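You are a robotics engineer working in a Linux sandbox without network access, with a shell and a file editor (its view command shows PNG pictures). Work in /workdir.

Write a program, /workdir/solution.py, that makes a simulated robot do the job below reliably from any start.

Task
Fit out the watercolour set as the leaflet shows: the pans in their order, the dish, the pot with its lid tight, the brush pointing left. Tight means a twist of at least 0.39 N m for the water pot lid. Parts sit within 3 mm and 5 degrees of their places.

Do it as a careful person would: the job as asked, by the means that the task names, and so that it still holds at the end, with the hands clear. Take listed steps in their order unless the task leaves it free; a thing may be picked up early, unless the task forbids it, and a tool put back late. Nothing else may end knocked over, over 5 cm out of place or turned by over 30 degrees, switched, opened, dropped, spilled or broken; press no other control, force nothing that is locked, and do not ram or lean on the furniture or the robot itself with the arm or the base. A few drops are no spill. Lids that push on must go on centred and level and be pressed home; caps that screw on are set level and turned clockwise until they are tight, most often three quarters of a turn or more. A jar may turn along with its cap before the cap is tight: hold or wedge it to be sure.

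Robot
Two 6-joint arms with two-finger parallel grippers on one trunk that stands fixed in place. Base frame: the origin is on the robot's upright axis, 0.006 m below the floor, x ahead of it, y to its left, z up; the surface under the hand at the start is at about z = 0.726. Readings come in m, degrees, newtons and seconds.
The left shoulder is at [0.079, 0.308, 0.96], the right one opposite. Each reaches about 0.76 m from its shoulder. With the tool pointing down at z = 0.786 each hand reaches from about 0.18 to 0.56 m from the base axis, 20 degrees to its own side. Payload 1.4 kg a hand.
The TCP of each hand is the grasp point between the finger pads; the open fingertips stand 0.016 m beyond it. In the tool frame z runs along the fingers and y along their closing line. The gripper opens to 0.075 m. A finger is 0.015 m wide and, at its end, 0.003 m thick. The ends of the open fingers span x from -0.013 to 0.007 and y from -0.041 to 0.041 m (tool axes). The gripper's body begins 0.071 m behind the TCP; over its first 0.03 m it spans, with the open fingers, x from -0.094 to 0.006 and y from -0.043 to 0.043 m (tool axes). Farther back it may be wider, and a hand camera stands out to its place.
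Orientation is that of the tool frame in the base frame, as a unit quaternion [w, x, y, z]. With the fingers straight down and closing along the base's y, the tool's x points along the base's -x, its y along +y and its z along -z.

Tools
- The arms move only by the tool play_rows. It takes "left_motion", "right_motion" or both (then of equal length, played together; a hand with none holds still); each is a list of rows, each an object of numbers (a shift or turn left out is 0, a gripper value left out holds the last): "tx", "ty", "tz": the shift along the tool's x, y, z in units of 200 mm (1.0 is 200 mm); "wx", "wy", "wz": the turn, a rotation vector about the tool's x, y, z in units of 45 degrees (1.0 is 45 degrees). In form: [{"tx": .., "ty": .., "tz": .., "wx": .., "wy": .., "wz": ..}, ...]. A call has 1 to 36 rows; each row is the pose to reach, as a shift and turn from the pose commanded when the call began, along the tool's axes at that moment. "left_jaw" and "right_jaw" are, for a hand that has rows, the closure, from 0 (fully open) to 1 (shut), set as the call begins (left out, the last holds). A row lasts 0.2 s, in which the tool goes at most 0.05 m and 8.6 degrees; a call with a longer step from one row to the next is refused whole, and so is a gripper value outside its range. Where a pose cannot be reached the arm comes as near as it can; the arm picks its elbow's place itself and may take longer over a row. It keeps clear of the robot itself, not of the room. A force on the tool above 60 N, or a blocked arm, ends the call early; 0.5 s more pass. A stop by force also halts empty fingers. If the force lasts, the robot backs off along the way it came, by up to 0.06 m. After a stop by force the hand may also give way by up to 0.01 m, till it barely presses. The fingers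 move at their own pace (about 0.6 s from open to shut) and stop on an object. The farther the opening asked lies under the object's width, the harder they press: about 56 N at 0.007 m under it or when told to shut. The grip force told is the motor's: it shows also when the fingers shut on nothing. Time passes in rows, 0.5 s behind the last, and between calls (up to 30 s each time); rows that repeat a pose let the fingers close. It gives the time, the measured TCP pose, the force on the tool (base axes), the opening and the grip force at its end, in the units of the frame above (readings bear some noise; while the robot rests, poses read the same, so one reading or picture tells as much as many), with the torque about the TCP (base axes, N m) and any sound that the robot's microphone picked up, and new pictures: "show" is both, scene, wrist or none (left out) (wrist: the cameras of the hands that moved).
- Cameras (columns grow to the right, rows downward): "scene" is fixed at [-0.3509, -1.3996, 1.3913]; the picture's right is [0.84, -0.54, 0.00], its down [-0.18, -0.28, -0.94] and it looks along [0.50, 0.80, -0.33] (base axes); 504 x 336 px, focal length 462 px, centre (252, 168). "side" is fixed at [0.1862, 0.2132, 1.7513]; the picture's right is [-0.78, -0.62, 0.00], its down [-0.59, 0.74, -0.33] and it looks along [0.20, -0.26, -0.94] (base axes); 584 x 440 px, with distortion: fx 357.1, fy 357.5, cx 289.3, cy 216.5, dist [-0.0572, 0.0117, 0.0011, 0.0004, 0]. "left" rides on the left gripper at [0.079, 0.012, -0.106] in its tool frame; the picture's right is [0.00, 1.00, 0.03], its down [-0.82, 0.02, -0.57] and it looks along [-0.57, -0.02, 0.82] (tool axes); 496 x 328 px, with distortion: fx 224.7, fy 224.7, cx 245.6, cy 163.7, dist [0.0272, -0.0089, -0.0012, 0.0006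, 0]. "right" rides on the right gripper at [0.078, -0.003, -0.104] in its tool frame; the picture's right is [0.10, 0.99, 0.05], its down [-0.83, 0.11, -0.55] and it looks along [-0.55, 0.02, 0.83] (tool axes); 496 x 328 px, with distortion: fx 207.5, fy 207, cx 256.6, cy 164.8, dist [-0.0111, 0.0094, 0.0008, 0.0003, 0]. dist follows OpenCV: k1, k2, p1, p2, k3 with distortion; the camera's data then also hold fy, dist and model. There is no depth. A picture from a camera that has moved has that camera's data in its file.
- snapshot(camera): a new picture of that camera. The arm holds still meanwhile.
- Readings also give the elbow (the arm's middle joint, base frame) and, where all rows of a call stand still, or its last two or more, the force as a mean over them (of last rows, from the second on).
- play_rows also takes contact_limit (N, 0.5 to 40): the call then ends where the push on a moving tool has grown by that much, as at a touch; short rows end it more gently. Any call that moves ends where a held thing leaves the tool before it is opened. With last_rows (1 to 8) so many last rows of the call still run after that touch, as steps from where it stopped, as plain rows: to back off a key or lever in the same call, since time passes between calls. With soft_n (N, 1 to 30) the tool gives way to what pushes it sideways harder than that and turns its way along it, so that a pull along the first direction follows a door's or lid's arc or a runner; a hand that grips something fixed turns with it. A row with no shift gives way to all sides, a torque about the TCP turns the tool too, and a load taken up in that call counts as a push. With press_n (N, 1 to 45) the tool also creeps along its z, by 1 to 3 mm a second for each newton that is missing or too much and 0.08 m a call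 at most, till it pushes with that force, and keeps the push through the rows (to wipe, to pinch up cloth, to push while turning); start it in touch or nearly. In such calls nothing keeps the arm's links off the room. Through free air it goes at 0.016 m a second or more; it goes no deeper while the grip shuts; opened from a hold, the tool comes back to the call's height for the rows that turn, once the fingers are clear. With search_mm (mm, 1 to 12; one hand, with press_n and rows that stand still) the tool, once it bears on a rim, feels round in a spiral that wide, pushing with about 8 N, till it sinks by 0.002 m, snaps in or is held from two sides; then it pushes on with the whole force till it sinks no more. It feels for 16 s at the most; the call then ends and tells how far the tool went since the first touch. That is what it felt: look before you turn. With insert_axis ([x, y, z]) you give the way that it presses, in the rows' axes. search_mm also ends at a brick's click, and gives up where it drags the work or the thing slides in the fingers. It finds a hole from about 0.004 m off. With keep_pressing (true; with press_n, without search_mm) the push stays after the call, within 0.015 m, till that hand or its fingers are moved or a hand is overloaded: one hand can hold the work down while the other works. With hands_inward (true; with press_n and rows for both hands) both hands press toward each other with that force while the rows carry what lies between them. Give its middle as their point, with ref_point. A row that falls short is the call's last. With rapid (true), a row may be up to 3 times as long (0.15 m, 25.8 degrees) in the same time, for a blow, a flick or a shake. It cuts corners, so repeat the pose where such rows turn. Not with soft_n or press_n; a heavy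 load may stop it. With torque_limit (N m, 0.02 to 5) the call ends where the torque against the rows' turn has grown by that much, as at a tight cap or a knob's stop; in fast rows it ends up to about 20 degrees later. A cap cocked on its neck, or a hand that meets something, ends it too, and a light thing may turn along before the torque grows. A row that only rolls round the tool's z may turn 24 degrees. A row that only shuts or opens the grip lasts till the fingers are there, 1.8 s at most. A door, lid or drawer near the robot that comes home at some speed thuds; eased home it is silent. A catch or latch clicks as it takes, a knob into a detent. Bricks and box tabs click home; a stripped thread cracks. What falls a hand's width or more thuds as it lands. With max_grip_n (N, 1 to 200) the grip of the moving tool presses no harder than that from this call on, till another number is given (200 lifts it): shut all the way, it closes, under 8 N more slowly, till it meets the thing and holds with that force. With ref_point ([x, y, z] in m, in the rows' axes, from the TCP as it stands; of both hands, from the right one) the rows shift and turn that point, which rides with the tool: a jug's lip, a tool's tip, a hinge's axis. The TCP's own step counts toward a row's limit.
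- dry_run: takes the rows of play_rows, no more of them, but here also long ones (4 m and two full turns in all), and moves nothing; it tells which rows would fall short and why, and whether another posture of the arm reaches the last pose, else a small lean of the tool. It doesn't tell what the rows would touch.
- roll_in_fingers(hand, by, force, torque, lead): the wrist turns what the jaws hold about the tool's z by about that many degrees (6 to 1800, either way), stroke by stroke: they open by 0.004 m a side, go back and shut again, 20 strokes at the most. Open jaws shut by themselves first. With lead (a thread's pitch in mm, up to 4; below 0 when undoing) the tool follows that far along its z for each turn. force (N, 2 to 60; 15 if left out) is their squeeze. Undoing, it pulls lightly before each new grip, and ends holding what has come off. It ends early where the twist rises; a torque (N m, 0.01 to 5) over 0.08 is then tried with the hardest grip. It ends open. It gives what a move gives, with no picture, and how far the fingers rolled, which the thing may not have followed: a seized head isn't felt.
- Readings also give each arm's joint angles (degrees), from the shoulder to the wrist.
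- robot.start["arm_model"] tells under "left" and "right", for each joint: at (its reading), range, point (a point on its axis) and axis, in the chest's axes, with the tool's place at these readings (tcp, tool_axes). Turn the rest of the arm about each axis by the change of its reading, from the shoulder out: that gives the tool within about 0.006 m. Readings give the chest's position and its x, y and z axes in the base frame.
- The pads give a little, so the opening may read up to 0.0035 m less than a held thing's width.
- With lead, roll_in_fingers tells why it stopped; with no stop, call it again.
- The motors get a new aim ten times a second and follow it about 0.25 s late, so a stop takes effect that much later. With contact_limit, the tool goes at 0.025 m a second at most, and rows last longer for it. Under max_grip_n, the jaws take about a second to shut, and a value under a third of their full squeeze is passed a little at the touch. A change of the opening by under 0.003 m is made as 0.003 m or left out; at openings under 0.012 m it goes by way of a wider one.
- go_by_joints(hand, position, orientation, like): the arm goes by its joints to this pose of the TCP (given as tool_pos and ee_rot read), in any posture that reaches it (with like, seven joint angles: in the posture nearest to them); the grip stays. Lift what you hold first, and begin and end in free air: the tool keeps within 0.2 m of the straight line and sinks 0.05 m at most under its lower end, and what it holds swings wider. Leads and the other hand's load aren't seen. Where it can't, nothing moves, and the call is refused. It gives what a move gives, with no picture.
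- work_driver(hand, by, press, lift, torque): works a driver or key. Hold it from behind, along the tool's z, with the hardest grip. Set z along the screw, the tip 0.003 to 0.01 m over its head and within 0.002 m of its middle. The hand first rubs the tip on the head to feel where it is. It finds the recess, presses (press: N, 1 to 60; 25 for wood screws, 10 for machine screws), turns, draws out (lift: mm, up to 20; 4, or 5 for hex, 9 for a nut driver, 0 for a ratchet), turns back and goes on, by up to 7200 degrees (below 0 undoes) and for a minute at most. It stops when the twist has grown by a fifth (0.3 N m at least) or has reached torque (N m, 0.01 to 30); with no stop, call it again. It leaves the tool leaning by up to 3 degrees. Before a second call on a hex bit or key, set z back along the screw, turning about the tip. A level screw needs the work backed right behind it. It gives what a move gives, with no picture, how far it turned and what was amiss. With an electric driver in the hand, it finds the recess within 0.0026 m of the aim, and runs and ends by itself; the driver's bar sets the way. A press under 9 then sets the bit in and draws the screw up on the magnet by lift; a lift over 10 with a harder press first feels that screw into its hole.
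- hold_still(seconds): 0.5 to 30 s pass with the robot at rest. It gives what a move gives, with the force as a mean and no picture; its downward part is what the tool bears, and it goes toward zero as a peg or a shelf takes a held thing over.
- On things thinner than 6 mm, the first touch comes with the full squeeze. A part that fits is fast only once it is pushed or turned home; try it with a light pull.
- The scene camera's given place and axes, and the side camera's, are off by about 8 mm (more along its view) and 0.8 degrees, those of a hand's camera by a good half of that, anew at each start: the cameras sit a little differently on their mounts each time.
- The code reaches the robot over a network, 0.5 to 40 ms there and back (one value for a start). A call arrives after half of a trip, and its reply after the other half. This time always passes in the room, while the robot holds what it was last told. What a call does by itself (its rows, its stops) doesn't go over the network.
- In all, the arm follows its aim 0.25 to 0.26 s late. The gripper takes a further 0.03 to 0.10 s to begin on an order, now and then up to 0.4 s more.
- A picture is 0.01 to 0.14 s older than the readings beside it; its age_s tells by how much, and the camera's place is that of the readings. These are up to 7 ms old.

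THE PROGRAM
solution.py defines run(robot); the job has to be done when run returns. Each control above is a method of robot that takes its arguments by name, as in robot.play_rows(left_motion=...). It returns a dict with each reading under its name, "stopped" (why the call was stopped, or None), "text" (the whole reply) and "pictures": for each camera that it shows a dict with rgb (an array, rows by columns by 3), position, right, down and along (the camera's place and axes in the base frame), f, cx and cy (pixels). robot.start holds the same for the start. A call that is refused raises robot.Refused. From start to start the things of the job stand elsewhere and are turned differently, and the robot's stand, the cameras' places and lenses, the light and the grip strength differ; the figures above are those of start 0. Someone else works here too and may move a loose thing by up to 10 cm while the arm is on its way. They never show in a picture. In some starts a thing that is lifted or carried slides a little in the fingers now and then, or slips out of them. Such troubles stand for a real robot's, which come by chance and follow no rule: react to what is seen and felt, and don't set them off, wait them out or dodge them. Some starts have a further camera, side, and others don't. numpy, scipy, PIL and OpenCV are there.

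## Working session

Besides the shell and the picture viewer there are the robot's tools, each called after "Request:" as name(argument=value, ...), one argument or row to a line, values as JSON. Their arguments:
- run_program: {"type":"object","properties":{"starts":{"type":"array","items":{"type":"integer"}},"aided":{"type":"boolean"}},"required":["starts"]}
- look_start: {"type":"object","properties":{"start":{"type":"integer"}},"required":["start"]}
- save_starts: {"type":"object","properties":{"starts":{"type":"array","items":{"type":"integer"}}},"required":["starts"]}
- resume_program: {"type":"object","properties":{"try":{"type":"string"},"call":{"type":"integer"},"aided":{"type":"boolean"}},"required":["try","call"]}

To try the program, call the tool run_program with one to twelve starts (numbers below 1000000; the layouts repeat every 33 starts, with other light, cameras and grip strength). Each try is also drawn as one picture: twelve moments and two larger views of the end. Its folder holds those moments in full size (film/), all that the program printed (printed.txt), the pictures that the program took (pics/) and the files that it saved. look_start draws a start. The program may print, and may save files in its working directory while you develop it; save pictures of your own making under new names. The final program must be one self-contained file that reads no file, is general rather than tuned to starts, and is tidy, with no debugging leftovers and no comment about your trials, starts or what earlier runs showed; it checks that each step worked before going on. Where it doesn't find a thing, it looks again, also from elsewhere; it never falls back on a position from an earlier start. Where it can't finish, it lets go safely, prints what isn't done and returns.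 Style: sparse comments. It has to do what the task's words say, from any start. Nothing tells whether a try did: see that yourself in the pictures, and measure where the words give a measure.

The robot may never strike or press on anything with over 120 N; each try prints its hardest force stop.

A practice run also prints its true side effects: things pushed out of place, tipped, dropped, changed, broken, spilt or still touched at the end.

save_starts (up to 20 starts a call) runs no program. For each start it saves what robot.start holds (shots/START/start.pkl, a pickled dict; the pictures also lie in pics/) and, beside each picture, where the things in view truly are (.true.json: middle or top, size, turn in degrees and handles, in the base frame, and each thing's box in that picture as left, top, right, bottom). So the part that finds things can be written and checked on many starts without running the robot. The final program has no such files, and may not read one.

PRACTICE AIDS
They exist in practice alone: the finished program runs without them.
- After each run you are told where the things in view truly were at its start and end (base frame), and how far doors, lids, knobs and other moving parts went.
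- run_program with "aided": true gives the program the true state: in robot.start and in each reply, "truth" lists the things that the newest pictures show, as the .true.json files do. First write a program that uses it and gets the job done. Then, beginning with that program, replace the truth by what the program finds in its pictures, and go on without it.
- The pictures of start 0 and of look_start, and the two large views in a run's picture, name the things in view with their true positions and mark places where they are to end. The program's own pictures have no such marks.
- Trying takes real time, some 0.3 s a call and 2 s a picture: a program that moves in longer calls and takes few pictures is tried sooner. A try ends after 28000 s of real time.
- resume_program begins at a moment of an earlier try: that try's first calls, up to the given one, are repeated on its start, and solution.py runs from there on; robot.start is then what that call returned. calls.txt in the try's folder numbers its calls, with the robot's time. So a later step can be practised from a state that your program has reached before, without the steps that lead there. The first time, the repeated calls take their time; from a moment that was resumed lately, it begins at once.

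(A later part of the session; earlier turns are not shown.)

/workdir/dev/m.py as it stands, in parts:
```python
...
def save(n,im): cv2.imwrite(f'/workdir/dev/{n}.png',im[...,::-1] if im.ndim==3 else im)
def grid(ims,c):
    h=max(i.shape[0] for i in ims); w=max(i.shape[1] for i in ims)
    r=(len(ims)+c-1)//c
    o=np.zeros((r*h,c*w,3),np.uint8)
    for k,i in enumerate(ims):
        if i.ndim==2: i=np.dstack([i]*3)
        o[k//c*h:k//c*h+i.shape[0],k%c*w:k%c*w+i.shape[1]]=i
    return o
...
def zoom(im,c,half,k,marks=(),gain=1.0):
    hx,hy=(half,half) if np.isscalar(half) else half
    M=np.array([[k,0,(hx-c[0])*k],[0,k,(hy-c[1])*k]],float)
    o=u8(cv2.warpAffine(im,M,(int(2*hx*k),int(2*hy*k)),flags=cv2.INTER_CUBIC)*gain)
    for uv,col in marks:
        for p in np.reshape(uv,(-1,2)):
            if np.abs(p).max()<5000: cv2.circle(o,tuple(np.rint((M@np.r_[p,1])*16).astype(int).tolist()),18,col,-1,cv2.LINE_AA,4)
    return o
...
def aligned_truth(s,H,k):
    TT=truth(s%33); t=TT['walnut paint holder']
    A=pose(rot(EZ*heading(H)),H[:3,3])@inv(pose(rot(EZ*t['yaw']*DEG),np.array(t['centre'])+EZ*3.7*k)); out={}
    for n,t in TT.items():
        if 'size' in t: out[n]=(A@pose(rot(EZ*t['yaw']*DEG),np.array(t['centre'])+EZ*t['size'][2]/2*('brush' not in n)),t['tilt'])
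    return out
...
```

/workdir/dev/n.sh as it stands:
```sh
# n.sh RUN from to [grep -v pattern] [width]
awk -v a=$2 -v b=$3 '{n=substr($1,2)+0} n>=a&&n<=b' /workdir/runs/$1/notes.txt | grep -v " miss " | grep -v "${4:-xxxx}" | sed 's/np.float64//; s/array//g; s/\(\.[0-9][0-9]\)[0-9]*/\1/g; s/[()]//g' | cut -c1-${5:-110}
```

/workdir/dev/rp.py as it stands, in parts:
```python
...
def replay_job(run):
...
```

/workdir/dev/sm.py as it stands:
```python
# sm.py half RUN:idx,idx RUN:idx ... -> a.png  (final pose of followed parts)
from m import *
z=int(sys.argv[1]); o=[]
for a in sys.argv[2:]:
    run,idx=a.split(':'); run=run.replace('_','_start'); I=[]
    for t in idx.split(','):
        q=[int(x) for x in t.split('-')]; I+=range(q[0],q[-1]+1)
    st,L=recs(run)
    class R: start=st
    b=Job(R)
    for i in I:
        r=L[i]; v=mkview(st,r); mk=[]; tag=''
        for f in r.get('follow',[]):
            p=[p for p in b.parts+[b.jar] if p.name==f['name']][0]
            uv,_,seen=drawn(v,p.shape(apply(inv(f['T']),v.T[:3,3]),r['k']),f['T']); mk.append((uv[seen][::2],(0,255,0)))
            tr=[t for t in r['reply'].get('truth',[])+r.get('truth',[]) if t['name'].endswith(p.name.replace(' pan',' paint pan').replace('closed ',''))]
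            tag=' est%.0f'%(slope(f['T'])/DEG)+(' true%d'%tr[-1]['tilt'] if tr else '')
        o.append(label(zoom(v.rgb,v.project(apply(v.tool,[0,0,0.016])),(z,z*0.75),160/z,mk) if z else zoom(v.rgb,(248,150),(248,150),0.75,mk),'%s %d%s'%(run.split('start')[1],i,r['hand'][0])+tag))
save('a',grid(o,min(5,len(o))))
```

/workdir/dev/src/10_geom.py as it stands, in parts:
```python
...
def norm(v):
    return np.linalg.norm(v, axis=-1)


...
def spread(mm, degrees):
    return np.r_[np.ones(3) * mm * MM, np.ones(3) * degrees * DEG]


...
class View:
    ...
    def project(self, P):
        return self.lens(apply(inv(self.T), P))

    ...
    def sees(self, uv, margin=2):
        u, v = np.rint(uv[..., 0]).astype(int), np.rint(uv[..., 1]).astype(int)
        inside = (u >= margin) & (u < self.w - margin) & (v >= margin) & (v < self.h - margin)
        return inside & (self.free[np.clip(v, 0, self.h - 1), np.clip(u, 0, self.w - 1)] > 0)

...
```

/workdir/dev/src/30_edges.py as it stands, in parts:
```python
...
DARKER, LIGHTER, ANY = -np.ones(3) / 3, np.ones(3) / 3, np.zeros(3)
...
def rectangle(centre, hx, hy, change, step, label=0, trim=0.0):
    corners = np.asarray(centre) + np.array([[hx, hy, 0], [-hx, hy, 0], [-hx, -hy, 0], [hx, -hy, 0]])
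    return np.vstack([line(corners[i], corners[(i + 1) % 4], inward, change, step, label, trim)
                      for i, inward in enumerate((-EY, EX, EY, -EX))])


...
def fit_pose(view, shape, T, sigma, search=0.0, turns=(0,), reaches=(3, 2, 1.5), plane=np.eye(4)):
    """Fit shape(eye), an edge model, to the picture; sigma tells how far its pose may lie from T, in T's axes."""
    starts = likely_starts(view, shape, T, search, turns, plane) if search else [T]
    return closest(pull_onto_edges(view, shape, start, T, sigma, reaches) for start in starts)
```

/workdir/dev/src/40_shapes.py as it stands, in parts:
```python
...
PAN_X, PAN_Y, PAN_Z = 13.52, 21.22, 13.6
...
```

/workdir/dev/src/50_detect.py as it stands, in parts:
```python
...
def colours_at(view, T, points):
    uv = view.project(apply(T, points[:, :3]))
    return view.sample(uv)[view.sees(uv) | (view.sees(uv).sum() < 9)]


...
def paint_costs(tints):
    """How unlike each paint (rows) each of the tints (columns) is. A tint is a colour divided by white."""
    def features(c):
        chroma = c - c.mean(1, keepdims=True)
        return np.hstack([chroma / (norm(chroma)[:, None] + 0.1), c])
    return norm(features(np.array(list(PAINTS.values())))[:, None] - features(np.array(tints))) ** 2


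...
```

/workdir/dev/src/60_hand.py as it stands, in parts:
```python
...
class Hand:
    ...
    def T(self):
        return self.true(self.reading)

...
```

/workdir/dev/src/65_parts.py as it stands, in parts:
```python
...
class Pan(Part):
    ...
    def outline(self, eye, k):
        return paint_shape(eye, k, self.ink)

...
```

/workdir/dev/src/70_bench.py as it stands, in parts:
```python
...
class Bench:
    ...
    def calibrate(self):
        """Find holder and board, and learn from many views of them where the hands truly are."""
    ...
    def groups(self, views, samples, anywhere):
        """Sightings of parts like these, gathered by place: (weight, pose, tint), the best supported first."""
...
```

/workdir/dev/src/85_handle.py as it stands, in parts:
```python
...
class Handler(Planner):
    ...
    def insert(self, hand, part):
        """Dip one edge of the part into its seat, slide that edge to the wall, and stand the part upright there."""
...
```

Request:
run_program(
  starts=[2,3,5,6,10,11,14,15,16,17,18,19],
  aided=true,
)

```text
start 2: the program ran to its end; ended at 1726 s after 1424 calls; force stops 0; side effects: none; picture: runs/026_start2/film.png
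truly, at the start (base frame, m): walnut paint holder middle [0.442, -0.15, 0.754], turned 168.0 degrees; yellow paint pan middle [0.621, 0.227, 0.741], turned -168.0 degrees; orange paint pan middle [0.515, 0.247, 0.735], turned -76.0 degrees; red paint pan middle [0.567, 0.12, 0.744], turned -14.0 degrees; purple paint pan middle [0.673, 0.094, 0.744], turned 90.0 degrees; blue paint pan middle [0.693, 0.044, 0.744], turned 134.0 degrees; green paint pan middle [0.528, 0.074, 0.744], turned 161.0 degrees; brown paint pan middle [0.626, 0.121, 0.744], turned 159.0 degrees; black paint pan middle [0.583, 0.048, 0.744], turned 170.0 degrees; mixing dish middle [0.389, -0.326, 0.742], turned 179.0 degrees; water pot middle [0.409, -0.401, 0.761], turned -54.0 degrees; red paint brush middle [0.628, -0.366, 0.752], turned 78.0 degrees; water pot lid middle [0.52, -0.362, 0.743], turned -36.0 degrees; watercolour work board middle [0.577, -0.124, 0.74], turned -102.0 degrees; small blue t-shirt middle [0.554, -0.6, 0.763], its own corners (two of the hem, then the upper outer ends) [[0.487, -0.585, 0.73], [0.542, -0.596, 0.73], [0.563, -0.698, 0.73], [0.514, -0.508, 0.734]], the middle of its top edge [0.643, -0.624, 0.73], 21% lying open
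truly, at the end (base frame, m): walnut paint holder middle [0.447, -0.15, 0.754], turned 166.0 degrees; yellow paint pan middle [0.543, -0.225, 0.759], turned 166.0 degrees; orange paint pan middle [0.512, -0.218, 0.759], turned -14.0 degrees; red paint pan middle [0.481, -0.21, 0.759], turned -14.0 degrees; purple paint pan middle [0.45, -0.203, 0.759], turned -13.0 degrees; blue paint pan middle [0.42, -0.195, 0.759], turned 167.0 degrees; green paint pan middle [0.389, -0.188, 0.759], turned 166.0 degrees; brown paint pan middle [0.358, -0.18, 0.759], turned 166.0 degrees; black paint pan middle [0.328, -0.173, 0.759], turned 166.0 degrees; mixing dish middle [0.502, -0.145, 0.761], turned 50.0 degrees; water pot middle [0.399, -0.121, 0.769], turned -153.0 degrees; red paint brush middle [0.446, -0.08, 0.771], turned 166.0 degrees; water pot lid middle [0.399, -0.121, 0.79], turned -28.0 degrees; small blue t-shirt middle [0.554, -0.6, 0.763], its own corners (two of the hem, then the upper outer ends) [[0.487, -0.585, 0.73], [0.542, -0.596, 0.73], [0.563, -0.698, 0.73], [0.514, -0.508, 0.734]], the middle of its top edge [0.643, -0.624, 0.73], 21% lying open
The set is fitted out.

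start 3: the program ran to its end; ended at 1468 s after 1063 calls; force stops 0; side effects: none; picture: runs/026_start3/film.png
truly, at the start (base frame, m): walnut paint holder middle [0.447, -0.086, 0.745], turned -180.0 degrees; yellow paint pan middle [0.632, 0.231, 0.735], turned 78.0 degrees; orange paint pan middle [0.502, 0.294, 0.726], turned 90.0 degrees; red paint pan middle [0.716, 0.198, 0.735], turned 64.0 degrees; purple paint pan middle [0.672, 0.065, 0.735], turned -131.0 degrees; blue paint pan middle [0.579, 0.158, 0.735], turned 107.0 degrees; green paint pan middle [0.514, 0.097, 0.735], turned 118.0 degrees; brown paint pan middle [0.508, 0.166, 0.735], turned -122.0 degrees; black paint pan middle [0.589, 0.106, 0.735], turned -137.0 degrees; mixing dish middle [0.404, -0.247, 0.736], turned 113.0 degrees; water pot middle [0.398, -0.365, 0.751], turned -120.0 degrees; red paint brush middle [0.594, -0.312, 0.743], turned -104.0 degrees; water pot lid middle [0.511, -0.32, 0.734], turned 129.0 degrees; watercolour work board middle [0.551, -0.075, 0.731], turned -104.0 degrees; watercolour leaflet middle [0.775, -0.177, 0.851], turned -105.0 degrees; small blue t-shirt middle [0.513, -0.55, 0.754], its own corners (two of the hem, then the upper outer ends) [[0.447, -0.533, 0.721], [0.502, -0.546, 0.721], [0.519, -0.648, 0.721], [0.476, -0.456, 0.725]], the middle of its top edge [0.601, -0.577, 0.721], 21% lying open
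truly, at the end (base frame, m): walnut paint holder middle [0.445, -0.089, 0.745], turned 180.0 degrees; yellow paint pan middle [0.553, -0.138, 0.75], turned 0.0 degrees; orange paint pan middle [0.522, -0.138, 0.75], turned 0.0 degrees; red paint pan middle [0.491, -0.138, 0.75], turned -1.0 degrees; purple paint pan middle [0.46, -0.138, 0.75], turned 180.0 degrees; blue paint pan middle [0.43, -0.138, 0.75], turned 180.0 degrees; green paint pan middle [0.399, -0.138, 0.75], turned 179.0 degrees; brown paint pan middle [0.368, -0.137, 0.75], turned 179.0 degrees; black paint pan middle [0.337, -0.137, 0.75], turned 179.0 degrees; mixing dish middle [0.497, -0.073, 0.751], turned 41.0 degrees; water pot middle [0.394, -0.072, 0.759], turned 104.0 degrees; red paint brush middle [0.427, -0.023, 0.762], turned 179.0 degrees; water pot lid middle [0.394, -0.072, 0.779], turned 150.0 degrees; small blue t-shirt middle [0.513, -0.55, 0.754], its own corners (two of the hem, then the upper outer ends) [[0.447, -0.533, 0.721], [0.502, -0.546, 0.721], [0.519, -0.648, 0.721], [0.476, -0.456, 0.725]], the middle of its top edge [0.601, -0.577, 0.721], 21% lying open
The set is fitted out.

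start 5: the program ran to its end; ended at 1931 s after 1547 calls; force stops 0; side effects: none; picture: runs/026_start5/film.png
truly, at the start (base frame, m): walnut paint holder middle [0.466, 0.124, 0.744], turned -82.0 degrees; yellow paint pan middle [0.552, 0.53, 0.726], turned -13.0 degrees; orange paint pan middle [0.188, 0.36, 0.726], turned -161.0 degrees; red paint pan middle [0.541, 0.347, 0.734], turned -142.0 degrees; purple paint pan middle [0.304, 0.268, 0.726], turned -140.0 degrees; blue paint pan middle [0.456, 0.394, 0.734], turned 125.0 degrees; green paint pan middle [0.474, 0.313, 0.734], turned -20.0 degrees; brown paint pan middle [0.321, 0.406, 0.726], turned -169.0 degrees; black paint pan middle [0.537, 0.427, 0.734], turned -120.0 degrees; mixing dish middle [0.407, -0.073, 0.736], turned 120.0 degrees; water pot middle [0.441, -0.16, 0.751], turned -3.0 degrees; red paint brush middle [0.621, -0.05, 0.742], turned 97.0 degrees; water pot lid middle [0.534, -0.103, 0.733], turned 109.0 degrees; watercolour work board middle [0.497, 0.156, 0.73], turned -83.0 degrees
truly, at the end (base frame, m): walnut paint holder middle [0.466, 0.123, 0.744], turned -82.0 degrees; yellow paint pan middle [0.498, 0.237, 0.749], turned -82.0 degrees; orange paint pan middle [0.188, 0.36, 0.726], turned -161.0 degrees; red paint pan middle [0.508, 0.176, 0.749], turned 98.0 degrees; purple paint pan middle [0.512, 0.146, 0.749], turned 98.0 degrees; blue paint pan middle [0.517, 0.116, 0.749], turned 98.0 degrees; green paint pan middle [0.521, 0.085, 0.749], turned -82.0 degrees; brown paint pan middle [0.525, 0.054, 0.749], turned 98.0 degrees; black paint pan middle [0.53, 0.023, 0.749], turned 99.0 degrees; mixing dish middle [0.442,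 0.172, 0.751], turned 40.0 degrees; water pot middle [0.457, 0.07, 0.758], turned 46.0 degrees; red paint brush middle [0.403, 0.097, 0.761], turned -82.0 degrees; water pot lid middle [0.457, 0.07, 0.778], turned 30.0 degrees; watercolour work board middle [0.498, 0.156, 0.73], turned -83.0 degrees; small blue t-shirt middle [0.63, -0.301, 0.753], its own corners (two of the hem, then the upper outer ends) [[0.562, -0.309, 0.72], [0.618, -0.302, 0.72], [0.671, -0.391, 0.72], [0.562, -0.227, 0.724]], the middle of its top edge [0.722, -0.295, 0.72], 21% lying open
Not done: orange pan

start 6: the program ran to its end; ended at 1521 s after 1032 calls; force stops 0; side effects: none; picture: runs/026_start6/film.png
truly, at the start (base frame, m): walnut paint holder middle [0.497, -0.059, 0.756], turned -168.0 degrees; yellow paint pan middle [0.425, 0.139, 0.745], turned 144.0 degrees; orange paint pan middle [0.398, 0.232, 0.745], turned -43.0 degrees; red paint pan middle [0.612, 0.104, 0.745], turned -28.0 degrees; purple paint pan middle [0.519, 0.11, 0.745], turned -90.0 degrees; blue paint pan middle [0.57, 0.159, 0.745], turned -43.0 degrees; green paint pan middle [0.531, 0.253, 0.745], turned -34.0 degrees; brown paint pan middle [0.561, 0.209, 0.745], turned -67.0 degrees; black paint pan middle [0.466, 0.067, 0.745], turned 154.0 degrees; mixing dish middle [0.467, -0.313, 0.744], turned -101.0 degrees; water pot middle [0.567, -0.408, 0.763], turned -12.0 degrees; red paint brush middle [0.714, -0.291, 0.754], turned 101.0 degrees; water pot lid middle [0.649, -0.318, 0.744], turned -94.0 degrees; watercolour work board middle [0.567, -0.081, 0.741], turned -79.0 degrees
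truly, at the end (base frame, m): walnut paint holder middle [0.496, -0.062, 0.756], turned -167.0 degrees; yellow paint pan middle [0.62, -0.087, 0.761], turned -168.0 degrees; orange paint pan middle [0.588, -0.095, 0.761], turned 13.0 degrees; red paint pan middle [0.556, -0.102, 0.761], turned 13.0 degrees; purple paint pan middle [0.523, -0.109, 0.761], turned -167.0 degrees; blue paint pan middle [0.492, -0.116, 0.761], turned -167.0 degrees; green paint pan middle [0.46, -0.124, 0.761], turned -167.0 degrees; brown paint pan middle [0.428, -0.131, 0.761], turned -167.0 degrees; black paint pan middle [0.395, -0.138, 0.761], turned 13.0 degrees; mixing dish middle [0.546, -0.033, 0.763], turned 29.0 degrees; water pot middle [0.439, -0.057, 0.771], turned 148.0 degrees; red paint brush middle [0.461, 0.003, 0.773], turned -167.0 degrees; water pot lid middle [0.439, -0.057, 0.792], turned 161.0 degrees
The set is fitted out.

start 10: the program ran to its end; ended at 2400 s after 2123 calls; force stops 0; side effects: none; picture: runs/026_start10/film.png
truly, at the start (base frame, m): walnut paint holder middle [0.541, 0.049, 0.742], turned 16.0 degrees; yellow paint pan middle [0.522, 0.272, 0.731], turned -102.0 degrees; orange paint pan middle [0.379, 0.393, 0.722], turned 139.0 degrees; red paint pan middle [0.577, 0.301, 0.731], turned -115.0 degrees; purple paint pan middle [0.37, 0.158, 0.722], turned -18.0 degrees; blue paint pan middle [0.61, 0.201, 0.731], turned -17.0 degrees; green paint pan middle [0.443, 0.275, 0.731], turned -5.0 degrees; brown paint pan middle [0.63, 0.273, 0.731], turned 128.0 degrees; black paint pan middle [0.54, 0.179, 0.731], turned -29.0 degrees; mixing dish middle [0.53, -0.233, 0.733], turned -30.0 degrees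; water pot middle [0.533, -0.307, 0.749], turned 172.0 degrees; red paint brush middle [0.713, -0.201, 0.74], turned -81.0 degrees; water pot lid middle [0.622, -0.266, 0.731], turned -5.0 degrees; watercolour work board middle [0.576, 0.014, 0.727], turned -81.0 degrees
truly, at the end (base frame, m): walnut paint holder middle [0.542, 0.047, 0.742], turned 16.0 degrees; yellow paint pan middle [0.418, 0.066, 0.747], turned -164.0 degrees; orange paint pan middle [0.449, 0.074, 0.747], turned -164.0 degrees; red paint pan middle [0.481, 0.084, 0.747], turned -164.0 degrees; purple paint pan middle [0.512, 0.092, 0.747], turned 16.0 degrees; blue paint pan middle [0.544, 0.102, 0.747], turned 16.0 degrees; green paint pan middle [0.575, 0.11, 0.747], turned 16.0 degrees; brown paint pan middle [0.607, 0.119, 0.747], turned -164.0 degrees; black paint pan middle [0.639, 0.128, 0.747], turned 16.0 degrees; mixing dish middle [0.495, 0.015, 0.749], turned 35.0 degrees; water pot middle [0.6, 0.045, 0.757], turned 130.0 degrees; red paint brush middle [0.58, -0.015, 0.76], turned 16.0 degrees; water pot lid middle [0.6, 0.045, 0.778], turned -45.0 degrees
The set is fitted out.

start 11: the program ran to its end; ended at 1655 s after 1274 calls; force stops 0; side effects: none; picture: runs/026_start11/film.png
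truly, at the start (base frame, m): walnut paint holder middle [0.524, 0.096, 0.74], turned -97.0 degrees; yellow paint pan middle [0.486, 0.362, 0.729], turned -56.0 degrees; orange paint pan middle [0.622, 0.272, 0.729], turned -48.0 degrees; red paint pan middle [0.471, 0.407, 0.729], turned 136.0 degrees; purple paint pan middle [0.372, 0.258, 0.721], turned -148.0 degrees; blue paint pan middle [0.614, 0.386, 0.729], turned 159.0 degrees; green paint pan middle [0.519, 0.326, 0.729], turned -75.0 degrees; brown paint pan middle [0.41, 0.358, 0.729], turned 171.0 degrees; black paint pan middle [0.558, 0.432, 0.729], turned -22.0 degrees; mixing dish middle [0.441, -0.075, 0.731], turned -33.0 degrees; water pot middle [0.426, -0.187, 0.746], turned 63.0 degrees; red paint brush middle [0.642, -0.105, 0.738], turned 91.0 degrees; water pot lid middle [0.561, -0.155, 0.729], turned -146.0 degrees; watercolour work board middle [0.538, 0.119, 0.725], turned -89.0 degrees
truly, at the end (base frame, m): walnut paint holder middle [0.536, 0.118, 0.74], turned -95.0 degrees; yellow paint pan middle [0.595, 0.224, 0.745], turned -95.0 degrees; orange paint pan middle [0.593, 0.192, 0.745], turned -95.0 degrees; red paint pan middle [0.59, 0.161, 0.745], turned 85.0 degrees; purple paint pan middle [0.587, 0.129, 0.745], turned -95.0 degrees; blue paint pan middle [0.584, 0.098, 0.745], turned 85.0 degrees; green paint pan middle [0.582, 0.066, 0.745], turned -95.0 degrees; brown paint pan middle [0.579, 0.035, 0.745], turned -95.0 degrees; black paint pan middle [0.576, 0.003, 0.745], turned -95.0 degrees; mixing dish middle [0.523, 0.171, 0.746], turned -54.0 degrees; water pot middle [0.514, 0.066, 0.754], turned 17.0 degrees; red paint brush middle [0.467, 0.103, 0.757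], turned -95.0 degrees; water pot lid middle [0.514, 0.066, 0.775], turned 47.0 degrees; small blue t-shirt middle [0.622, -0.35, 0.748], its own corners (two of the hem, then the upper outer ends) [[0.554, -0.35, 0.715], [0.61, -0.349, 0.715], [0.653, -0.443, 0.715], [0.562, -0.269, 0.719]], the middle of its top edge [0.714, -0.354, 0.715], 21% lying open
The set is fitted out.

start 14: the program ran to its end; ended at 1816 s after 1483 calls; force stops 0; side effects: none; picture: runs/026_start14/film.png
truly, at the start (base frame, m): walnut paint holder middle [0.429, 0.032, 0.744], turned -98.0 degrees; yellow paint pan middle [0.474, 0.223, 0.734], turned 36.0 degrees; orange paint pan middle [0.631, 0.203, 0.734], turned 158.0 degrees; red paint pan middle [0.572, 0.215, 0.734], turned -12.0 degrees; purple paint pan middle [0.569, 0.287, 0.734], turned -28.0 degrees; blue paint pan middle [0.641, 0.282, 0.734], turned 22.0 degrees; green paint pan middle [0.561, 0.368, 0.734], turned -106.0 degrees; brown paint pan middle [0.354, 0.256, 0.726], turned 137.0 degrees; black paint pan middle [0.465, 0.358, 0.734], turned 166.0 degrees; mixing dish middle [0.455, -0.201, 0.736], turned -166.0 degrees; water pot middle [0.465, -0.285, 0.752], turned 177.0 degrees; red paint brush middle [0.663, -0.18, 0.743], turned -92.0 degrees; water pot lid middle [0.538, -0.204, 0.734], turned 44.0 degrees; watercolour work board middle [0.569, 0.05, 0.73], turned -92.0 degrees
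truly, at the end (base frame, m): walnut paint holder middle [0.425, 0.031, 0.743], turned -98.0 degrees; yellow paint pan middle [0.489, 0.136, 0.753], turned 82.0 degrees; orange paint pan middle [0.485, 0.104, 0.753], turned 82.0 degrees; red paint pan middle [0.481, 0.072, 0.753], turned -98.0 degrees; purple paint pan middle [0.476, 0.041, 0.752], turned -98.0 degrees; blue paint pan middle [0.472, 0.009, 0.752], turned -98.0 degrees; green paint pan middle [0.468, -0.022, 0.752], turned 83.0 degrees; brown paint pan middle [0.464, -0.054, 0.752], turned 82.0 degrees; black paint pan middle [0.459, -0.086, 0.751], turned 82.0 degrees; mixing dish middle [0.414, 0.087, 0.749], turned -144.0 degrees; water pot middle [0.4, -0.019, 0.756], turned 57.0 degrees; red paint brush middle [0.353, 0.022, 0.755], turned -98.0 degrees; water pot lid middle [0.399, -0.019, 0.777], turned 26.0 degrees; small blue t-shirt middle [0.63, -0.422, 0.753], its own corners (two of the hem, then the upper outer ends) [[0.562, -0.419, 0.72], [0.619, -0.421, 0.72], [0.657, -0.517, 0.72], [0.575, -0.339, 0.724]], the middle of its top edge [0.722, -0.43, 0.72], 21% lying open
The set is fitted out.

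start 15: the program ran to its end; ended at 5398 s after 3401 calls; force stops 0; side effects: none; picture: runs/026_start15/film.png
truly, at the start (base frame, m): walnut paint holder middle [0.461, 0.058, 0.746], turned -86.0 degrees; yellow paint pan middle [0.452, 0.396, 0.735], turned -66.0 degrees; orange paint pan middle [0.314, 0.428, 0.726], turned 162.0 degrees; red paint pan middle [0.36, 0.223, 0.735], turned 102.0 degrees; purple paint pan middle [0.45, 0.263, 0.735], turned 73.0 degrees; blue paint pan middle [0.464, 0.334, 0.735], turned -90.0 degrees; green paint pan middle [0.567, 0.255, 0.735], turned 76.0 degrees; brown paint pan middle [0.559, 0.315, 0.735], turned 66.0 degrees; black paint pan middle [0.373, 0.286, 0.735], turned -8.0 degrees; mixing dish middle [0.405, -0.176, 0.737], turned 83.0 degrees; water pot middle [0.311, -0.229, 0.744], turned 140.0 degrees; red paint brush middle [0.623, -0.139, 0.743], turned 96.0 degrees; water pot lid middle [0.582, -0.185, 0.734], turned -147.0 degrees; watercolour work board middle [0.498, 0.08, 0.731], turned -84.0 degrees
truly, at the end (base frame, m): walnut paint holder middle [0.461, 0.058, 0.746], turned -86.0 degrees; yellow paint pan middle [0.452, 0.396, 0.735], turned -66.0 degrees; orange paint pan middle [0.505, 0.175, 0.751], turned 93.0 degrees; red paint pan middle [0.509, 0.11, 0.751], turned 94.0 degrees; purple paint pan middle [0.511, 0.077, 0.751], turned -86.0 degrees; blue paint pan middle [0.513, 0.045, 0.751], turned 94.0 degrees; green paint pan middle [0.515, 0.013, 0.751], turned -86.0 degrees; brown paint pan middle [0.507, 0.142, 0.751], turned -86.0 degrees; black paint pan middle [0.517, -0.02, 0.751], turned -86.0 degrees; mixing dish middle [0.44, 0.111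, 0.752], turned 133.0 degrees; water pot middle [0.446, 0.003, 0.76], turned 49.0 degrees; red paint brush middle [0.392, 0.035, 0.763], turned -86.0 degrees; water pot lid middle [0.446, 0.003, 0.782], turned 115.0 degrees; small blue t-shirt middle [0.621, -0.38, 0.753], its own corners (two of the hem, then the upper outer ends) [[0.553, -0.386, 0.721], [0.609, -0.38, 0.72], [0.66, -0.47, 0.72], [0.555, -0.304, 0.725]], the middle of its top edge [0.713, -0.376, 0.721], 21% lying open
Not done: black pan

start 16: the program ran to its end; ended at 1568 s after 1393 calls; force stops 0; side effects: none; picture: runs/026_start16/film.png
truly, at the start (base frame, m): walnut paint holder middle [0.405, 0.043, 0.751], turned -18.0 degrees; yellow paint pan middle [0.565, 0.318, 0.741], turned -163.0 degrees; orange paint pan middle [0.321, 0.412, 0.733], turned 104.0 degrees; red paint pan middle [0.383, 0.282, 0.741], turned 4.0 degrees; purple paint pan middle [0.293, 0.237, 0.733], turned 147.0 degrees; blue paint pan middle [0.495, 0.361, 0.741], turned 23.0 degrees; green paint pan middle [0.447, 0.228, 0.741], turned 36.0 degrees; brown paint pan middle [0.475, 0.302, 0.741], turned -166.0 degrees; black paint pan middle [0.523, 0.262, 0.741], turned -36.0 degrees; mixing dish middle [0.492, -0.13, 0.743], turned -168.0 degrees; water pot middle [0.343, -0.262, 0.749], turned -36.0 degrees; red paint brush middle [0.639, -0.129, 0.749], turned -81.0 degrees; water pot lid middle [0.581, -0.171, 0.74], turned 173.0 degrees; watercolour work board middle [0.509, 0.07, 0.737], turned -81.0 degrees; watercolour leaflet middle [0.747, 0.048, 0.853], turned -80.0 degrees
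truly, at the end (base frame, m): walnut paint holder middle [0.407, 0.042, 0.751], turned -19.0 degrees; yellow paint pan middle [0.322, 0.122, 0.756], turned 161.0 degrees; orange paint pan middle [0.351, 0.113, 0.756], turned -19.0 degrees; red paint pan middle [0.38, 0.103, 0.756], turned -19.0 degrees; purple paint pan middle [0.409, 0.093, 0.756], turned 161.0 degrees; blue paint pan middle [0.438, 0.083, 0.756], turned -19.0 degrees; green paint pan middle [0.466, 0.073, 0.756], turned -19.0 degrees; brown paint pan middle [0.495, 0.063, 0.756], turned 161.0 degrees; black paint pan middle [0.524, 0.053, 0.756], turned -19.0 degrees; mixing dish middle [0.354, 0.043, 0.758], turned 174.0 degrees; water pot middle [0.449, 0.009, 0.765], turned -89.0 degrees; red paint brush middle [0.403, -0.026, 0.768], turned -19.0 degrees; water pot lid middle [0.449, 0.009, 0.785], turned 162.0 degrees; small blue t-shirt middle [0.659, -0.382, 0.76], its own corners (two of the hem, then the upper outer ends) [[0.592, -0.392, 0.728], [0.647, -0.383, 0.727], [0.703, -0.47, 0.727], [0.589, -0.31, 0.732]], the middle of its top edge [0.751, -0.372, 0.728], 21% lying open
The set is fitted out.

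start 17: the program ran to its end; ended at 1584 s after 1392 calls; force stops 0; side effects: none; picture: runs/026_start17/film.png
truly, at the start (base frame, m): walnut paint holder middle [0.458, -0.148, 0.751], turned 30.0 degrees; yellow paint pan middle [0.597, 0.22, 0.737], turned -109.0 degrees; orange paint pan middle [0.342, 0.209, 0.732], turned 143.0 degrees; red paint pan middle [0.467, 0.117, 0.741], turned 131.0 degrees; purple paint pan middle [0.384, 0.035, 0.732], turned -131.0 degrees; blue paint pan middle [0.633, 0.046, 0.741], turned 132.0 degrees; green paint pan middle [0.577, 0.101, 0.741], turned 78.0 degrees; brown paint pan middle [0.639, 0.128, 0.741], turned -95.0 degrees; black paint pan middle [0.535, 0.055, 0.741], turned 101.0 degrees; mixing dish middle [0.444, -0.358, 0.742], turned 143.0 degrees; water pot middle [0.456, -0.473, 0.749], turned -125.0 degrees; red paint brush middle [0.633, -0.336, 0.749], turned 86.0 degrees; water pot lid middle [0.513, -0.396, 0.74], turned 157.0 degrees; watercolour work board middle [0.552, -0.111, 0.737], turned -94.0 degrees
truly, at the end (base frame, m): walnut paint holder middle [0.454, -0.149, 0.751], turned 30.0 degrees; yellow paint pan middle [0.338, -0.162, 0.755], turned -149.0 degrees; orange paint pan middle [0.364, -0.147, 0.755], turned 30.0 degrees; red paint pan middle [0.391, -0.131, 0.755], turned 30.0 degrees; purple paint pan middle [0.417, -0.116, 0.755], turned -150.0 degrees; blue paint pan middle [0.443, -0.1, 0.755], turned -150.0 degrees; green paint pan middle [0.47, -0.085, 0.755], turned 31.0 degrees; brown paint pan middle [0.496, -0.069, 0.755], turned -150.0 degrees; black paint pan middle [0.522, -0.054, 0.755], turned 30.0 degrees; mixing dish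 middle [0.419, -0.19, 0.757], turned 172.0 degrees; water pot middle [0.507, -0.139, 0.764], turned -96.0 degrees; red paint brush middle [0.504, -0.196, 0.767], turned 30.0 degrees; water pot lid middle [0.507, -0.139, 0.785], turned 161.0 degrees; small blue t-shirt middle [0.593, -0.586, 0.76], its own corners (two of the hem, then the upper outer ends) [[0.526, -0.58, 0.727], [0.582, -0.584, 0.727], [0.616, -0.681, 0.727], [0.542, -0.5, 0.731]], the middle of its top edge [0.685, -0.598, 0.727], 21% lying open
The set is fitted out.

start 18: the program ran to its end; ended at 1787 s after 1509 calls; force stops 0; side effects: none; picture: runs/026_start18/film.png
truly, at the start (base frame, m): walnut paint holder middle [0.452, 0.018, 0.745], turned -5.0 degrees; yellow paint pan middle [0.574, 0.255, 0.735], turned 89.0 degrees; orange paint pan middle [0.443, 0.317, 0.732], turned 57.0 degrees; red paint pan middle [0.622, 0.162, 0.735], turned 106.0 degrees; purple paint pan middle [0.572, 0.304, 0.735], turned 96.0 degrees; blue paint pan middle [0.551, 0.18, 0.735], turned 155.0 degrees; green paint pan middle [0.658, 0.252, 0.735], turned 84.0 degrees; brown paint pan middle [0.382, 0.2, 0.727], turned 175.0 degrees; black paint pan middle [0.455, 0.162, 0.735], turned -36.0 degrees; mixing dish middle [0.416, -0.187, 0.737], turned -59.0 degrees; water pot middle [0.306, -0.266, 0.743], turned -124.0 degrees; red paint brush middle [0.572, -0.235, 0.743], turned -101.0 degrees; water pot lid middle [0.484, -0.213, 0.735], turned -165.0 degrees; watercolour work board middle [0.52, -0.002, 0.731], turned -101.0 degrees
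truly, at the end (base frame, m): walnut paint holder middle [0.45, 0.02, 0.745], turned -4.0 degrees; yellow paint pan middle [0.346, 0.076, 0.75], turned -4.0 degrees; orange paint pan middle [0.377, 0.074, 0.75], turned -4.0 degrees; red paint pan middle [0.407, 0.071, 0.75], turned -4.0 degrees; purple paint pan middle [0.438, 0.069, 0.75], turned -4.0 degrees; blue paint pan middle [0.469, 0.067, 0.75], turned 176.0 degrees; green paint pan middle [0.499, 0.065, 0.75], turned -4.0 degrees; brown paint pan middle [0.53, 0.063, 0.75], turned 176.0 degrees; black paint pan middle [0.56, 0.06, 0.75], turned -3.0 degrees; mixing dish middle [0.398, 0.007, 0.752], turned -63.0 degrees; water pot middle [0.499, -0.001, 0.759], turned -65.0 degrees; red paint brush middle [0.464, -0.047, 0.762], turned -4.0 degrees; water pot lid middle [0.499, -0.001, 0.779], turned 119.0 degrees; small blue t-shirt middle [0.502, -0.478, 0.754], its own corners (two of the hem, then the upper outer ends) [[0.436, -0.464, 0.722], [0.491, -0.475, 0.721], [0.513, -0.576, 0.721], [0.461, -0.386, 0.726]], the middle of its top edge [0.592, -0.501, 0.722], 21% lying open
The set is fitted out.

start 19: the program ran to its end; ended at 1538 s after 1393 calls; force stops 0; side effects: none; picture: runs/026_start19/film.png
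truly, at the start (base frame, m): walnut paint holder middle [0.454, 0.066, 0.748], turned -3.0 degrees; yellow paint pan middle [0.587, 0.362, 0.737], turned -8.0 degrees; orange paint pan middle [0.567, 0.277, 0.737], turned -153.0 degrees; red paint pan middle [0.525, 0.424, 0.737], turned -21.0 degrees; purple paint pan middle [0.372, 0.262, 0.733], turned 147.0 degrees; blue paint pan middle [0.493, 0.294, 0.737], turned 74.0 degrees; green paint pan middle [0.459, 0.437, 0.737], turned 63.0 degrees; brown paint pan middle [0.486, 0.341, 0.737], turned 98.0 degrees; black paint pan middle [0.408, 0.347, 0.737], turned -142.0 degrees; mixing dish middle [0.445, -0.102, 0.739], turned -27.0 degrees; water pot middle [0.451, -0.225, 0.755], turned -7.0 degrees; red paint brush middle [0.656, -0.126, 0.745], turned 95.0 degrees; water pot lid middle [0.556, -0.183, 0.736], turned -127.0 degrees; watercolour work board middle [0.532, 0.098, 0.733], turned -85.0 degrees; small blue t-shirt middle [0.649, -0.364, 0.755], its own corners (two of the hem, then the upper outer ends) [[0.581, -0.369, 0.722], [0.637, -0.364, 0.722], [0.687, -0.454, 0.722], [0.584, -0.287, 0.726]], the middle of its top edge [0.742, -0.361, 0.722], 21% lying open
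truly, at the end (base frame, m): walnut paint holder middle [0.455, 0.067, 0.748], turned -3.0 degrees; yellow paint pan middle [0.343, 0.124, 0.753], turned -3.0 degrees; orange paint pan middle [0.376, 0.123, 0.753], turned 177.0 degrees; red paint pan middle [0.408, 0.121, 0.753], turned -3.0 degrees; purple paint pan middle [0.441, 0.119, 0.753], turned 176.0 degrees; blue paint pan middle [0.474, 0.118, 0.753], turned -3.0 degrees; green paint pan middle [0.506, 0.116, 0.753], turned -3.0 degrees; brown paint pan middle [0.539, 0.115, 0.753], turned -3.0 degrees; black paint pan middle [0.572, 0.113, 0.753], turned 177.0 degrees; mixing dish middle [0.398, 0.052, 0.755], turned -40.0 degrees; water pot middle [0.508, 0.046, 0.763], turned -5.0 degrees; red paint brush middle [0.468, -0.005, 0.765], turned -3.0 degrees; water pot lid middle [0.508, 0.046, 0.784], turned 79.0 degrees; small blue t-shirt middle [0.649, -0.364, 0.755], its own corners (two of the hem, then the upper outer ends) [[0.581, -0.369, 0.722], [0.637, -0.364, 0.722], [0.687, -0.454, 0.722], [0.584, -0.287, 0.726]], the middle of its top edge [0.742, -0.361, 0.722], 21% lying open
The set is fitted out.
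```

```bash
cd /workdir/dev; cat > tr.sh <<'E'
for d in ../runs/$1_start*; do echo "== ${d##*start}: $(grep -c . $d/calls.txt) $(grep 'real time' $d/notes.txt | cut -d' ' -f4-) $(grep TROUBLE $d/notes.txt | cut -c1-64 | head -${2:-9} | tr '\n' ';' | sed 's/TROUBLE //g; s/the //g')"; done
E
sh tr.sh 026; grep -h "assign\|colours\|leaflet" ../runs/026_start15/notes.txt | sed 's/np.float64//; s/array//g; s/\(\.[0-9][0-9]\)[0-9]*/\1/g; s/[()]//g; s/dtype.*//' | cut -c1-100 | head -30
```

```text
== 10: 2123 3.16e+03 cpu 222 #99 holder isn't where it was;#138 holder isn't where it was;#142 holder isn't where it was;#150 holder isn't where it was;#172 brown pan doesn't go in;#184 holder isn't where it was;#189 holder isn't where it was;#199 holder isn't where it was;#216 holder isn't where it was;
== 11: 1274 2.36e+03 cpu 161 #137 brown pan doesn't go in;
== 14: 1483 2.55e+03 cpu 163 #69 orange pan doesn't go in;#118 blue pan doesn't go in;#157 black pan isn't in its pocket;
== 15: 3401 5.73e+03 cpu 1.06e+03 #42 fingers missed yellow pan;#115 brown pan isn't where it was;#152 brown pan isn't where it was;#196 not found: brown pan;#240 not found: brown pan;#284 not found: brown pan;#328 not found: brown pan;#372 not found: brown pan;#416 not found: brown pan;
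== 16: 1393 2.21e+03 cpu 142 #128 left hand: it fell short;#131 black pan doesn't go in;#150 holder isn't where it was;
== 17: 1392 2.23e+03 cpu 133 
== 18: 1509 2.55e+03 cpu 169 #122 brown pan doesn't go in;#143 brown pan doesn't go in;#159 black pan isn't where it was;
== 19: 1393 2.2e+03 cpu 147 #46 fingers missed yellow pan;
== 2: 1424 2.36e+03 cpu 154 #103 blue pan isn't where it was;
== 3: 1063 1.96e+03 cpu 146 #47 yellow pan is out of reach;
== 5: 1547 2.56e+03 cpu 180 #55 yellow pan doesn't go in;#68 left hand: it fell short;#72 left hand: it fell short;#76 left hand: it fell short;#140 left hand: it fell short;#144 left hand: it fell short;#148 left hand: it fell short;#152 left hand: it fell short;#156 left hand: it fell short;
== 6: 1032 1.93e+03 cpu 143 #59 orange pan isn't where it was;
#39 leaflet 16 [0 1 2 3 4 5 6 7]
#39 assign yellow pan 0.25 6.29, [297.33, 436.55, 735.26], [1.15, 0.87, 0.6 ]
#39 assign orange pan 0.12 15.34, [546.52, 325.95, 744.27], [0.91, 0.46, 0.34]
#39 assign red pan 0.17 26.49, [347. , 229.6 , 744.27], [1.18, 0.31, 0.44]
#39 assign purple pan 0.18 20.67, [436.19, 271.41, 744.27], [0.86, 0.41, 0.98]
#39 assign blue pan 0.15 13.84, [450.12, 344.72, 744.27], [0.43, 0.59, 0.99]
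#39 assign green pan 0.16 16.80, [555.36, 265.44, 744.27], [0.43, 0.95, 0.32]
#39 assign brown pan 0.25 2.31, [446.48, 314.74, 744.27], [0.63, 0.49, 0.42]
#39 assign black pan 0.30 19.28, [358.3 , 293.18, 744.27], [0.46, 0.38, 0.35]
#39 assign dish 0.10 4.91, [ 397.26, -169.05, 748.12], [0.96, 0.82, 0.74]
#39 assign pot 0.12 3.65, [ 303.93, -223.45, 770.7 ], [0.1 , 0.26, 0.22]
#39 assign lid 0.13 3.36, [ 574.47, -175.66, 743.18], [0.52, 0.43, 0.4 ]
#39 assign brush 0.06 8.02, [ 616.06, -128.33, 745.2 ], [0.82, 0.39, 0.33]
#46 assign yellow pan 0.23 8.72, [254.11, 513.68, 735.26], [1.11, 0.81, 0.54]
#151 assign brown pan 0.61 0.98, [608.52, 210.3 , 735.26], [0.41, 0.42, 0.3 ]
#576 colours [0.2 0.08 0.1 0.13 0.09 0.09 0.15 0.35]
#953 colours [0.2 0.08 0.1 0.13 0.09 0.09 0.1 0.15]
```

```bash
cd /workdir/dev && python3 sm.py 0 026_15:0,1,32,33,34,35,36,37,38,39; cat rp.py; sed -n 60,100p m.py
```

```text
# replay the survey of a run from its pics:  rp.py RUN
from m import *
import m, time, resource, os
def survey_views(run):
    d=rundir(run); s=int(run.split('start')[1]); out=[]
    if os.path.exists(d+'/log.pkl'):
        st,L=recs(run)
        for r in L[:120]: out.append((r['hand'],dict(st['pictures'][r['hand']],rgb=cv2.imdecode(r['png'],1)),r['reading'],r['gap']))
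        return st,out
    st=load(s); last=None
    for f in sorted(glob.glob(d+'/pics/*.png')):
        h=f.split('_')[-1][:-4]
        if h not in('left','right') or '/000_' in f: continue
        p=json.load(open(f[:-3]+'json')); p['rgb']=cv2.imread(f)[...,::-1].copy()
        M=inv(readT(st,h))@View(st['pictures'][h]).T; rd=View(p).T@inv(M)
        if out and out[-1][0]==h and norm(out[-1][2][:3,3]-rd[:3,3])<0.01: out.pop()
        out.append((h,p,rd,0.075))
    return st,out
Hand.play=lambda *a: None
def replay_job(run):
    st,S=survey_views(run)
    class R: start=st
    b=Job(R); it=iter(S)
    def tour(hand,poses):
        for T in poses:
            if T is None: continue
            h,p,rd,g=next(it); assert h==hand.name
            v=View(p); v.hand,v.reading,v.gap=hand,rd,g; v.eye,v.grazing,v.found=None,[],{}
            yield hand.locate(v)
    b.tour=tour; b.n=len(S)
    return b
if __name__=='__main__':
    m.note=lambda *a: print(*a)
    b=replay_job(sys.argv[1]); print(b.n); t=time.time()
    mem=lambda tag: print(tag,round(time.time()-t),resource.getrusage(0).ru_maxrss//1024)
    V=b.calibrate(); mem('cal'); print(b.k,b.holder[:3,3],b.board[:3,3],heading(b.board)/DEG)
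    b.read_leaflet(V); mem('leaf')
    print([p.name for p in b.assign(V,b.parts)]); mem('assign')
    L=pickle.load(open(rundir(run)+'/log.pkl','rb')); return L[0],L[1:]
def mkview(st,r):
    v=View(dict(st['pictures'][r['hand']],rgb=cv2.imdecode(r['png'],1))); v.T=r['T']; v.tool=r['tool']; v.gap=r['gap']; v.reading=r['reading']; blank_gripper(v,v.tool,v.gap); return v
def note(*a): pass
def aligned_truth(s,H,k):
    TT=truth(s%33); t=TT['walnut paint holder']
    A=pose(rot(EZ*heading(H)),H[:3,3])@inv(pose(rot(EZ*t['yaw']*DEG),np.array(t['centre'])+EZ*3.7*k)); out={}
    for n,t in TT.items():
        if 'size' in t: out[n]=(A@pose(rot(EZ*t['yaw']*DEG),np.array(t['centre'])+EZ*t['size'][2]/2*('brush' not in n)),t['tilt'])
    return out
def replay(s):
    st,L=recs('010_start%d'%s); H,k=L[0]['H'],L[0]['k']
    class R: start=st
    hands={n:Hand(R,n) for n in('left','right')}; V=[]
    for r in L:
        v=mkview(st,r); h=v.hand=hands[r['hand']]; h.mount=r['mount']; v.eye=None; v.grazing=[]; V.append(v)
    return list(hands.values()),V,H,k
def calibrated(s):
    hands,V,H,k=replay(s); H,B,k,E=pickle.load(open('/workdir/dev/calib.pkl','rb'))[s]
    for h,e in zip(hands,E): h.errors=e
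    return hands,[v.hand.locate(v) for v in V],H,B,k
def bench(s):
    hands,V,H,B,k=calibrated(s); b=Job(hands[0].robot); b.hands,b.holder,b.board,b.k=hands,H,B,k
    for v in V: v.found={}
    for h in hands: h.white=np.median([v.white for v in V[:12] if v.hand is h])
    return b,V
def partviews(run):
    st,L=recs(run); txt=open(rundir(run)+'/notes.txt').read().split('\n'); k=scale_of(int(run.split('start')[1])%33)*MM; out=[]
    for l in txt:
        g=re.match(r'#(\d+) (\w+ pan|dish|pot|lid|brush) ([\d.]+) ',l)
        if g:
            r=L[int(g[1])]; v=mkview(st,r); v.i=int(g[1]); v.name=g[2]; v.k=k; v.fits=r['fits']; v.run=run; v.r=r
            v.held=r['reply'][r['hand']+'_finger_force']>8
            if v.held: v.free[:]=1; blank_gripper(v,v.tool,v.gap+6*MM)
            out.append(v)
    return out
def followed(run,pat='.'):
    """(view, job, part) for each logged follow, with the prior pose set"""
    st,L=recs(run); txt=open(rundir(run)+'/notes.txt').read().split('\n'); k=scale_of(int(run.split('start')[1])%33)*MM
    class R: start=st
    used={}; H=None; b0=Job(R); import copy
```

View /workdir/dev/a.png

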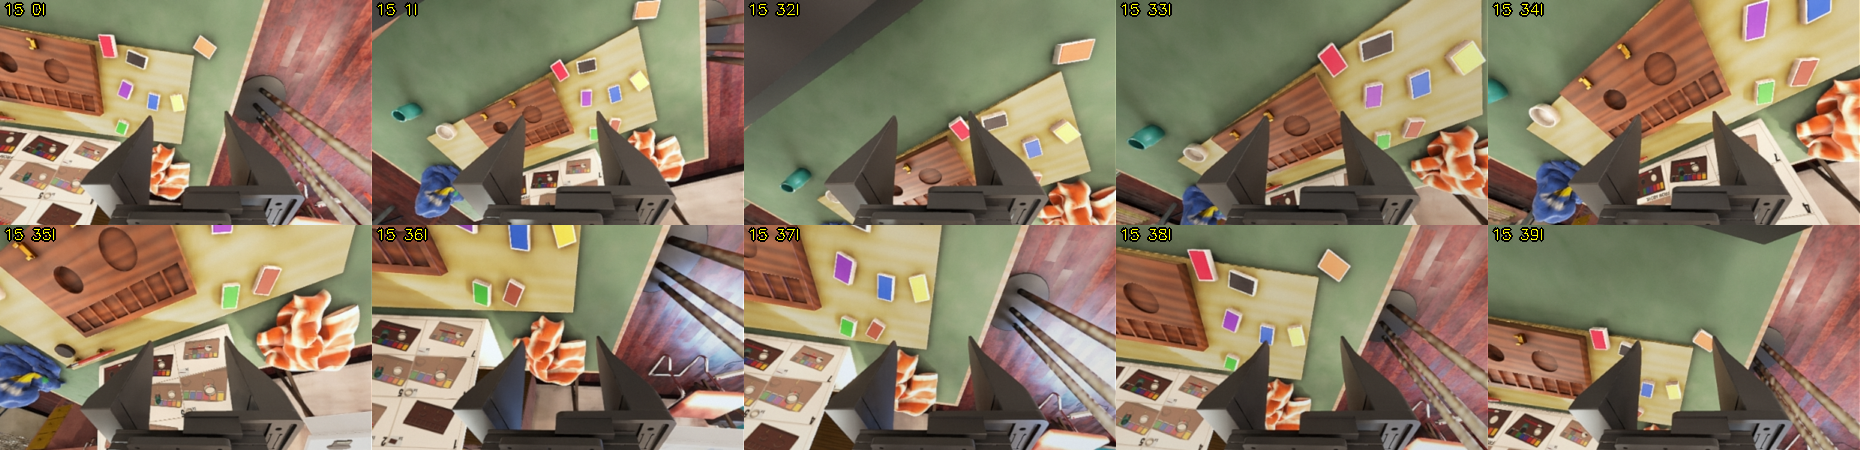

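```bash
cd /workdir/dev && cat > /tmp/t2.py <<'E'
import sys; sys.path.insert(0,'/workdir/dev')
from rp import *
b=replay_job('026_start15'); V=b.calibrate(); print([h.white for h in b.hands])
for g in b.groups(V,b.pans[:1]+b.pans[3:5],False): print(round(g[0],1),(g[1][:2,3]*1000).round(),g[2].round(2),paint_costs([g[2]])[:,0].round(2))
T0=aligned_truth(15,b.holder,b.k)['yellow paint pan'][0]; p=b.pans[0]; k=b.k; o=[]
for i,v in enumerate(V):
    uv=v.project(T0[:3,3])
    if v.sees(uv,15) and norm(v.T[:3,3]-T0[:3,3])<0.42:
        f=fit_pose(v,lambda e:p.outline(e,k),T0,spread(8,np.array([7,7,10])),0.012)
        paint=colours_at(v,f.T,rectangle((0,0,0),6,13,ANY,3)*k); rim=colours_at(v,f.T,rectangle((0,0,0),PAN_X-.5,PAN_Y-.5,ANY,3)*k)
        print(i,'%.2f %.2f %d'%(f.support,f.least,f.count),p.check(v,f.T,k),np.median(paint,0).round(),np.percentile(rim,65,0).round(),[int(any(norm(x.T[:2,3]-T0[:2,3])<0.02 for x in v.found[q])) for q in v.found])
        o.append(zoom(v.rgb,uv,30,3))
save('a',grid(o,10))
E
python3 /tmp/t2.py
```

```text
[np.float64(210.46999999999997), np.float64(247.16666666666669)]
26.5 [347. 230.] [1.18 0.31 0.44] [1.15 0.43 0.15 1.31 3.39 3.18 0.56 1.67]
20.7 [436. 271.] [0.86 0.41 0.98] [2.74 2.09 1.49 0.15 1.22 3.2  1.81 1.6 ]
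19.2 [358. 293.] [0.46 0.38 0.35] [0.86 0.48 0.41 1.03 1.81 1.13 0.1  0.28]
16.8 [555. 265.] [0.43 0.95 0.32] [0.97 1.61 2.66 3.18 2.44 0.13 1.65 1.2 ]
15.3 [547. 326.] [0.91 0.46 0.34] [0.55 0.08 0.11 1.52 3.17 2.17 0.15 1.15]
13.8 [450. 345.] [0.43 0.59 0.99] [3.44 3.38 3.19 0.77 0.11 1.82 2.85 1.34]
6.3 [297. 437.] [1.15 0.87 0.6 ] [0.18 0.18 0.82 2.26 3.68 2.14 0.77 1.94]
2.3 [446. 315.] [0.63 0.49 0.42] [0.53 0.22 0.3  1.22 2.26 1.34 0.08 0.59]
1.2 [433. 407.] [1.11 1.11 0.63] [0.12 0.57 1.7  3.08 3.86 1.63 1.33 2.26]
1.2 [532. 303.] [0.76 0.58 0.44] [0.32 0.09 0.34 1.52 2.68 1.47 0.15 0.88]
0.9 [431. 241.] [0.85 0.66 0.5 ] [0.25 0.07 0.42 1.62 2.85 1.6  0.26 1.1 ]
0 0.40 0.23 28 True [246. 251. 172.] [245. 244. 191.] [0, 0, 0]
1 0.34 0.12 24 False [248. 254. 175.] [247. 244. 186.] [0, 0, 0]
32 0.81 0.50 57 True [245. 248. 168.] [243. 239. 192.] [0, 0, 0]
33 0.87 0.65 61 True [223. 228. 150.] [220. 211. 177.] [0, 0, 0]
37 1.00 1.00 70 True [234. 233. 133.] [235. 230. 189.] [1, 0, 0]
38 0.61 0.54 43 True [227. 231. 153.] [227. 224. 173.] [0, 0, 0]
39 0.56 0.50 39 True [238. 238. 153.] [234. 228. 169.] [0, 0, 0]
```

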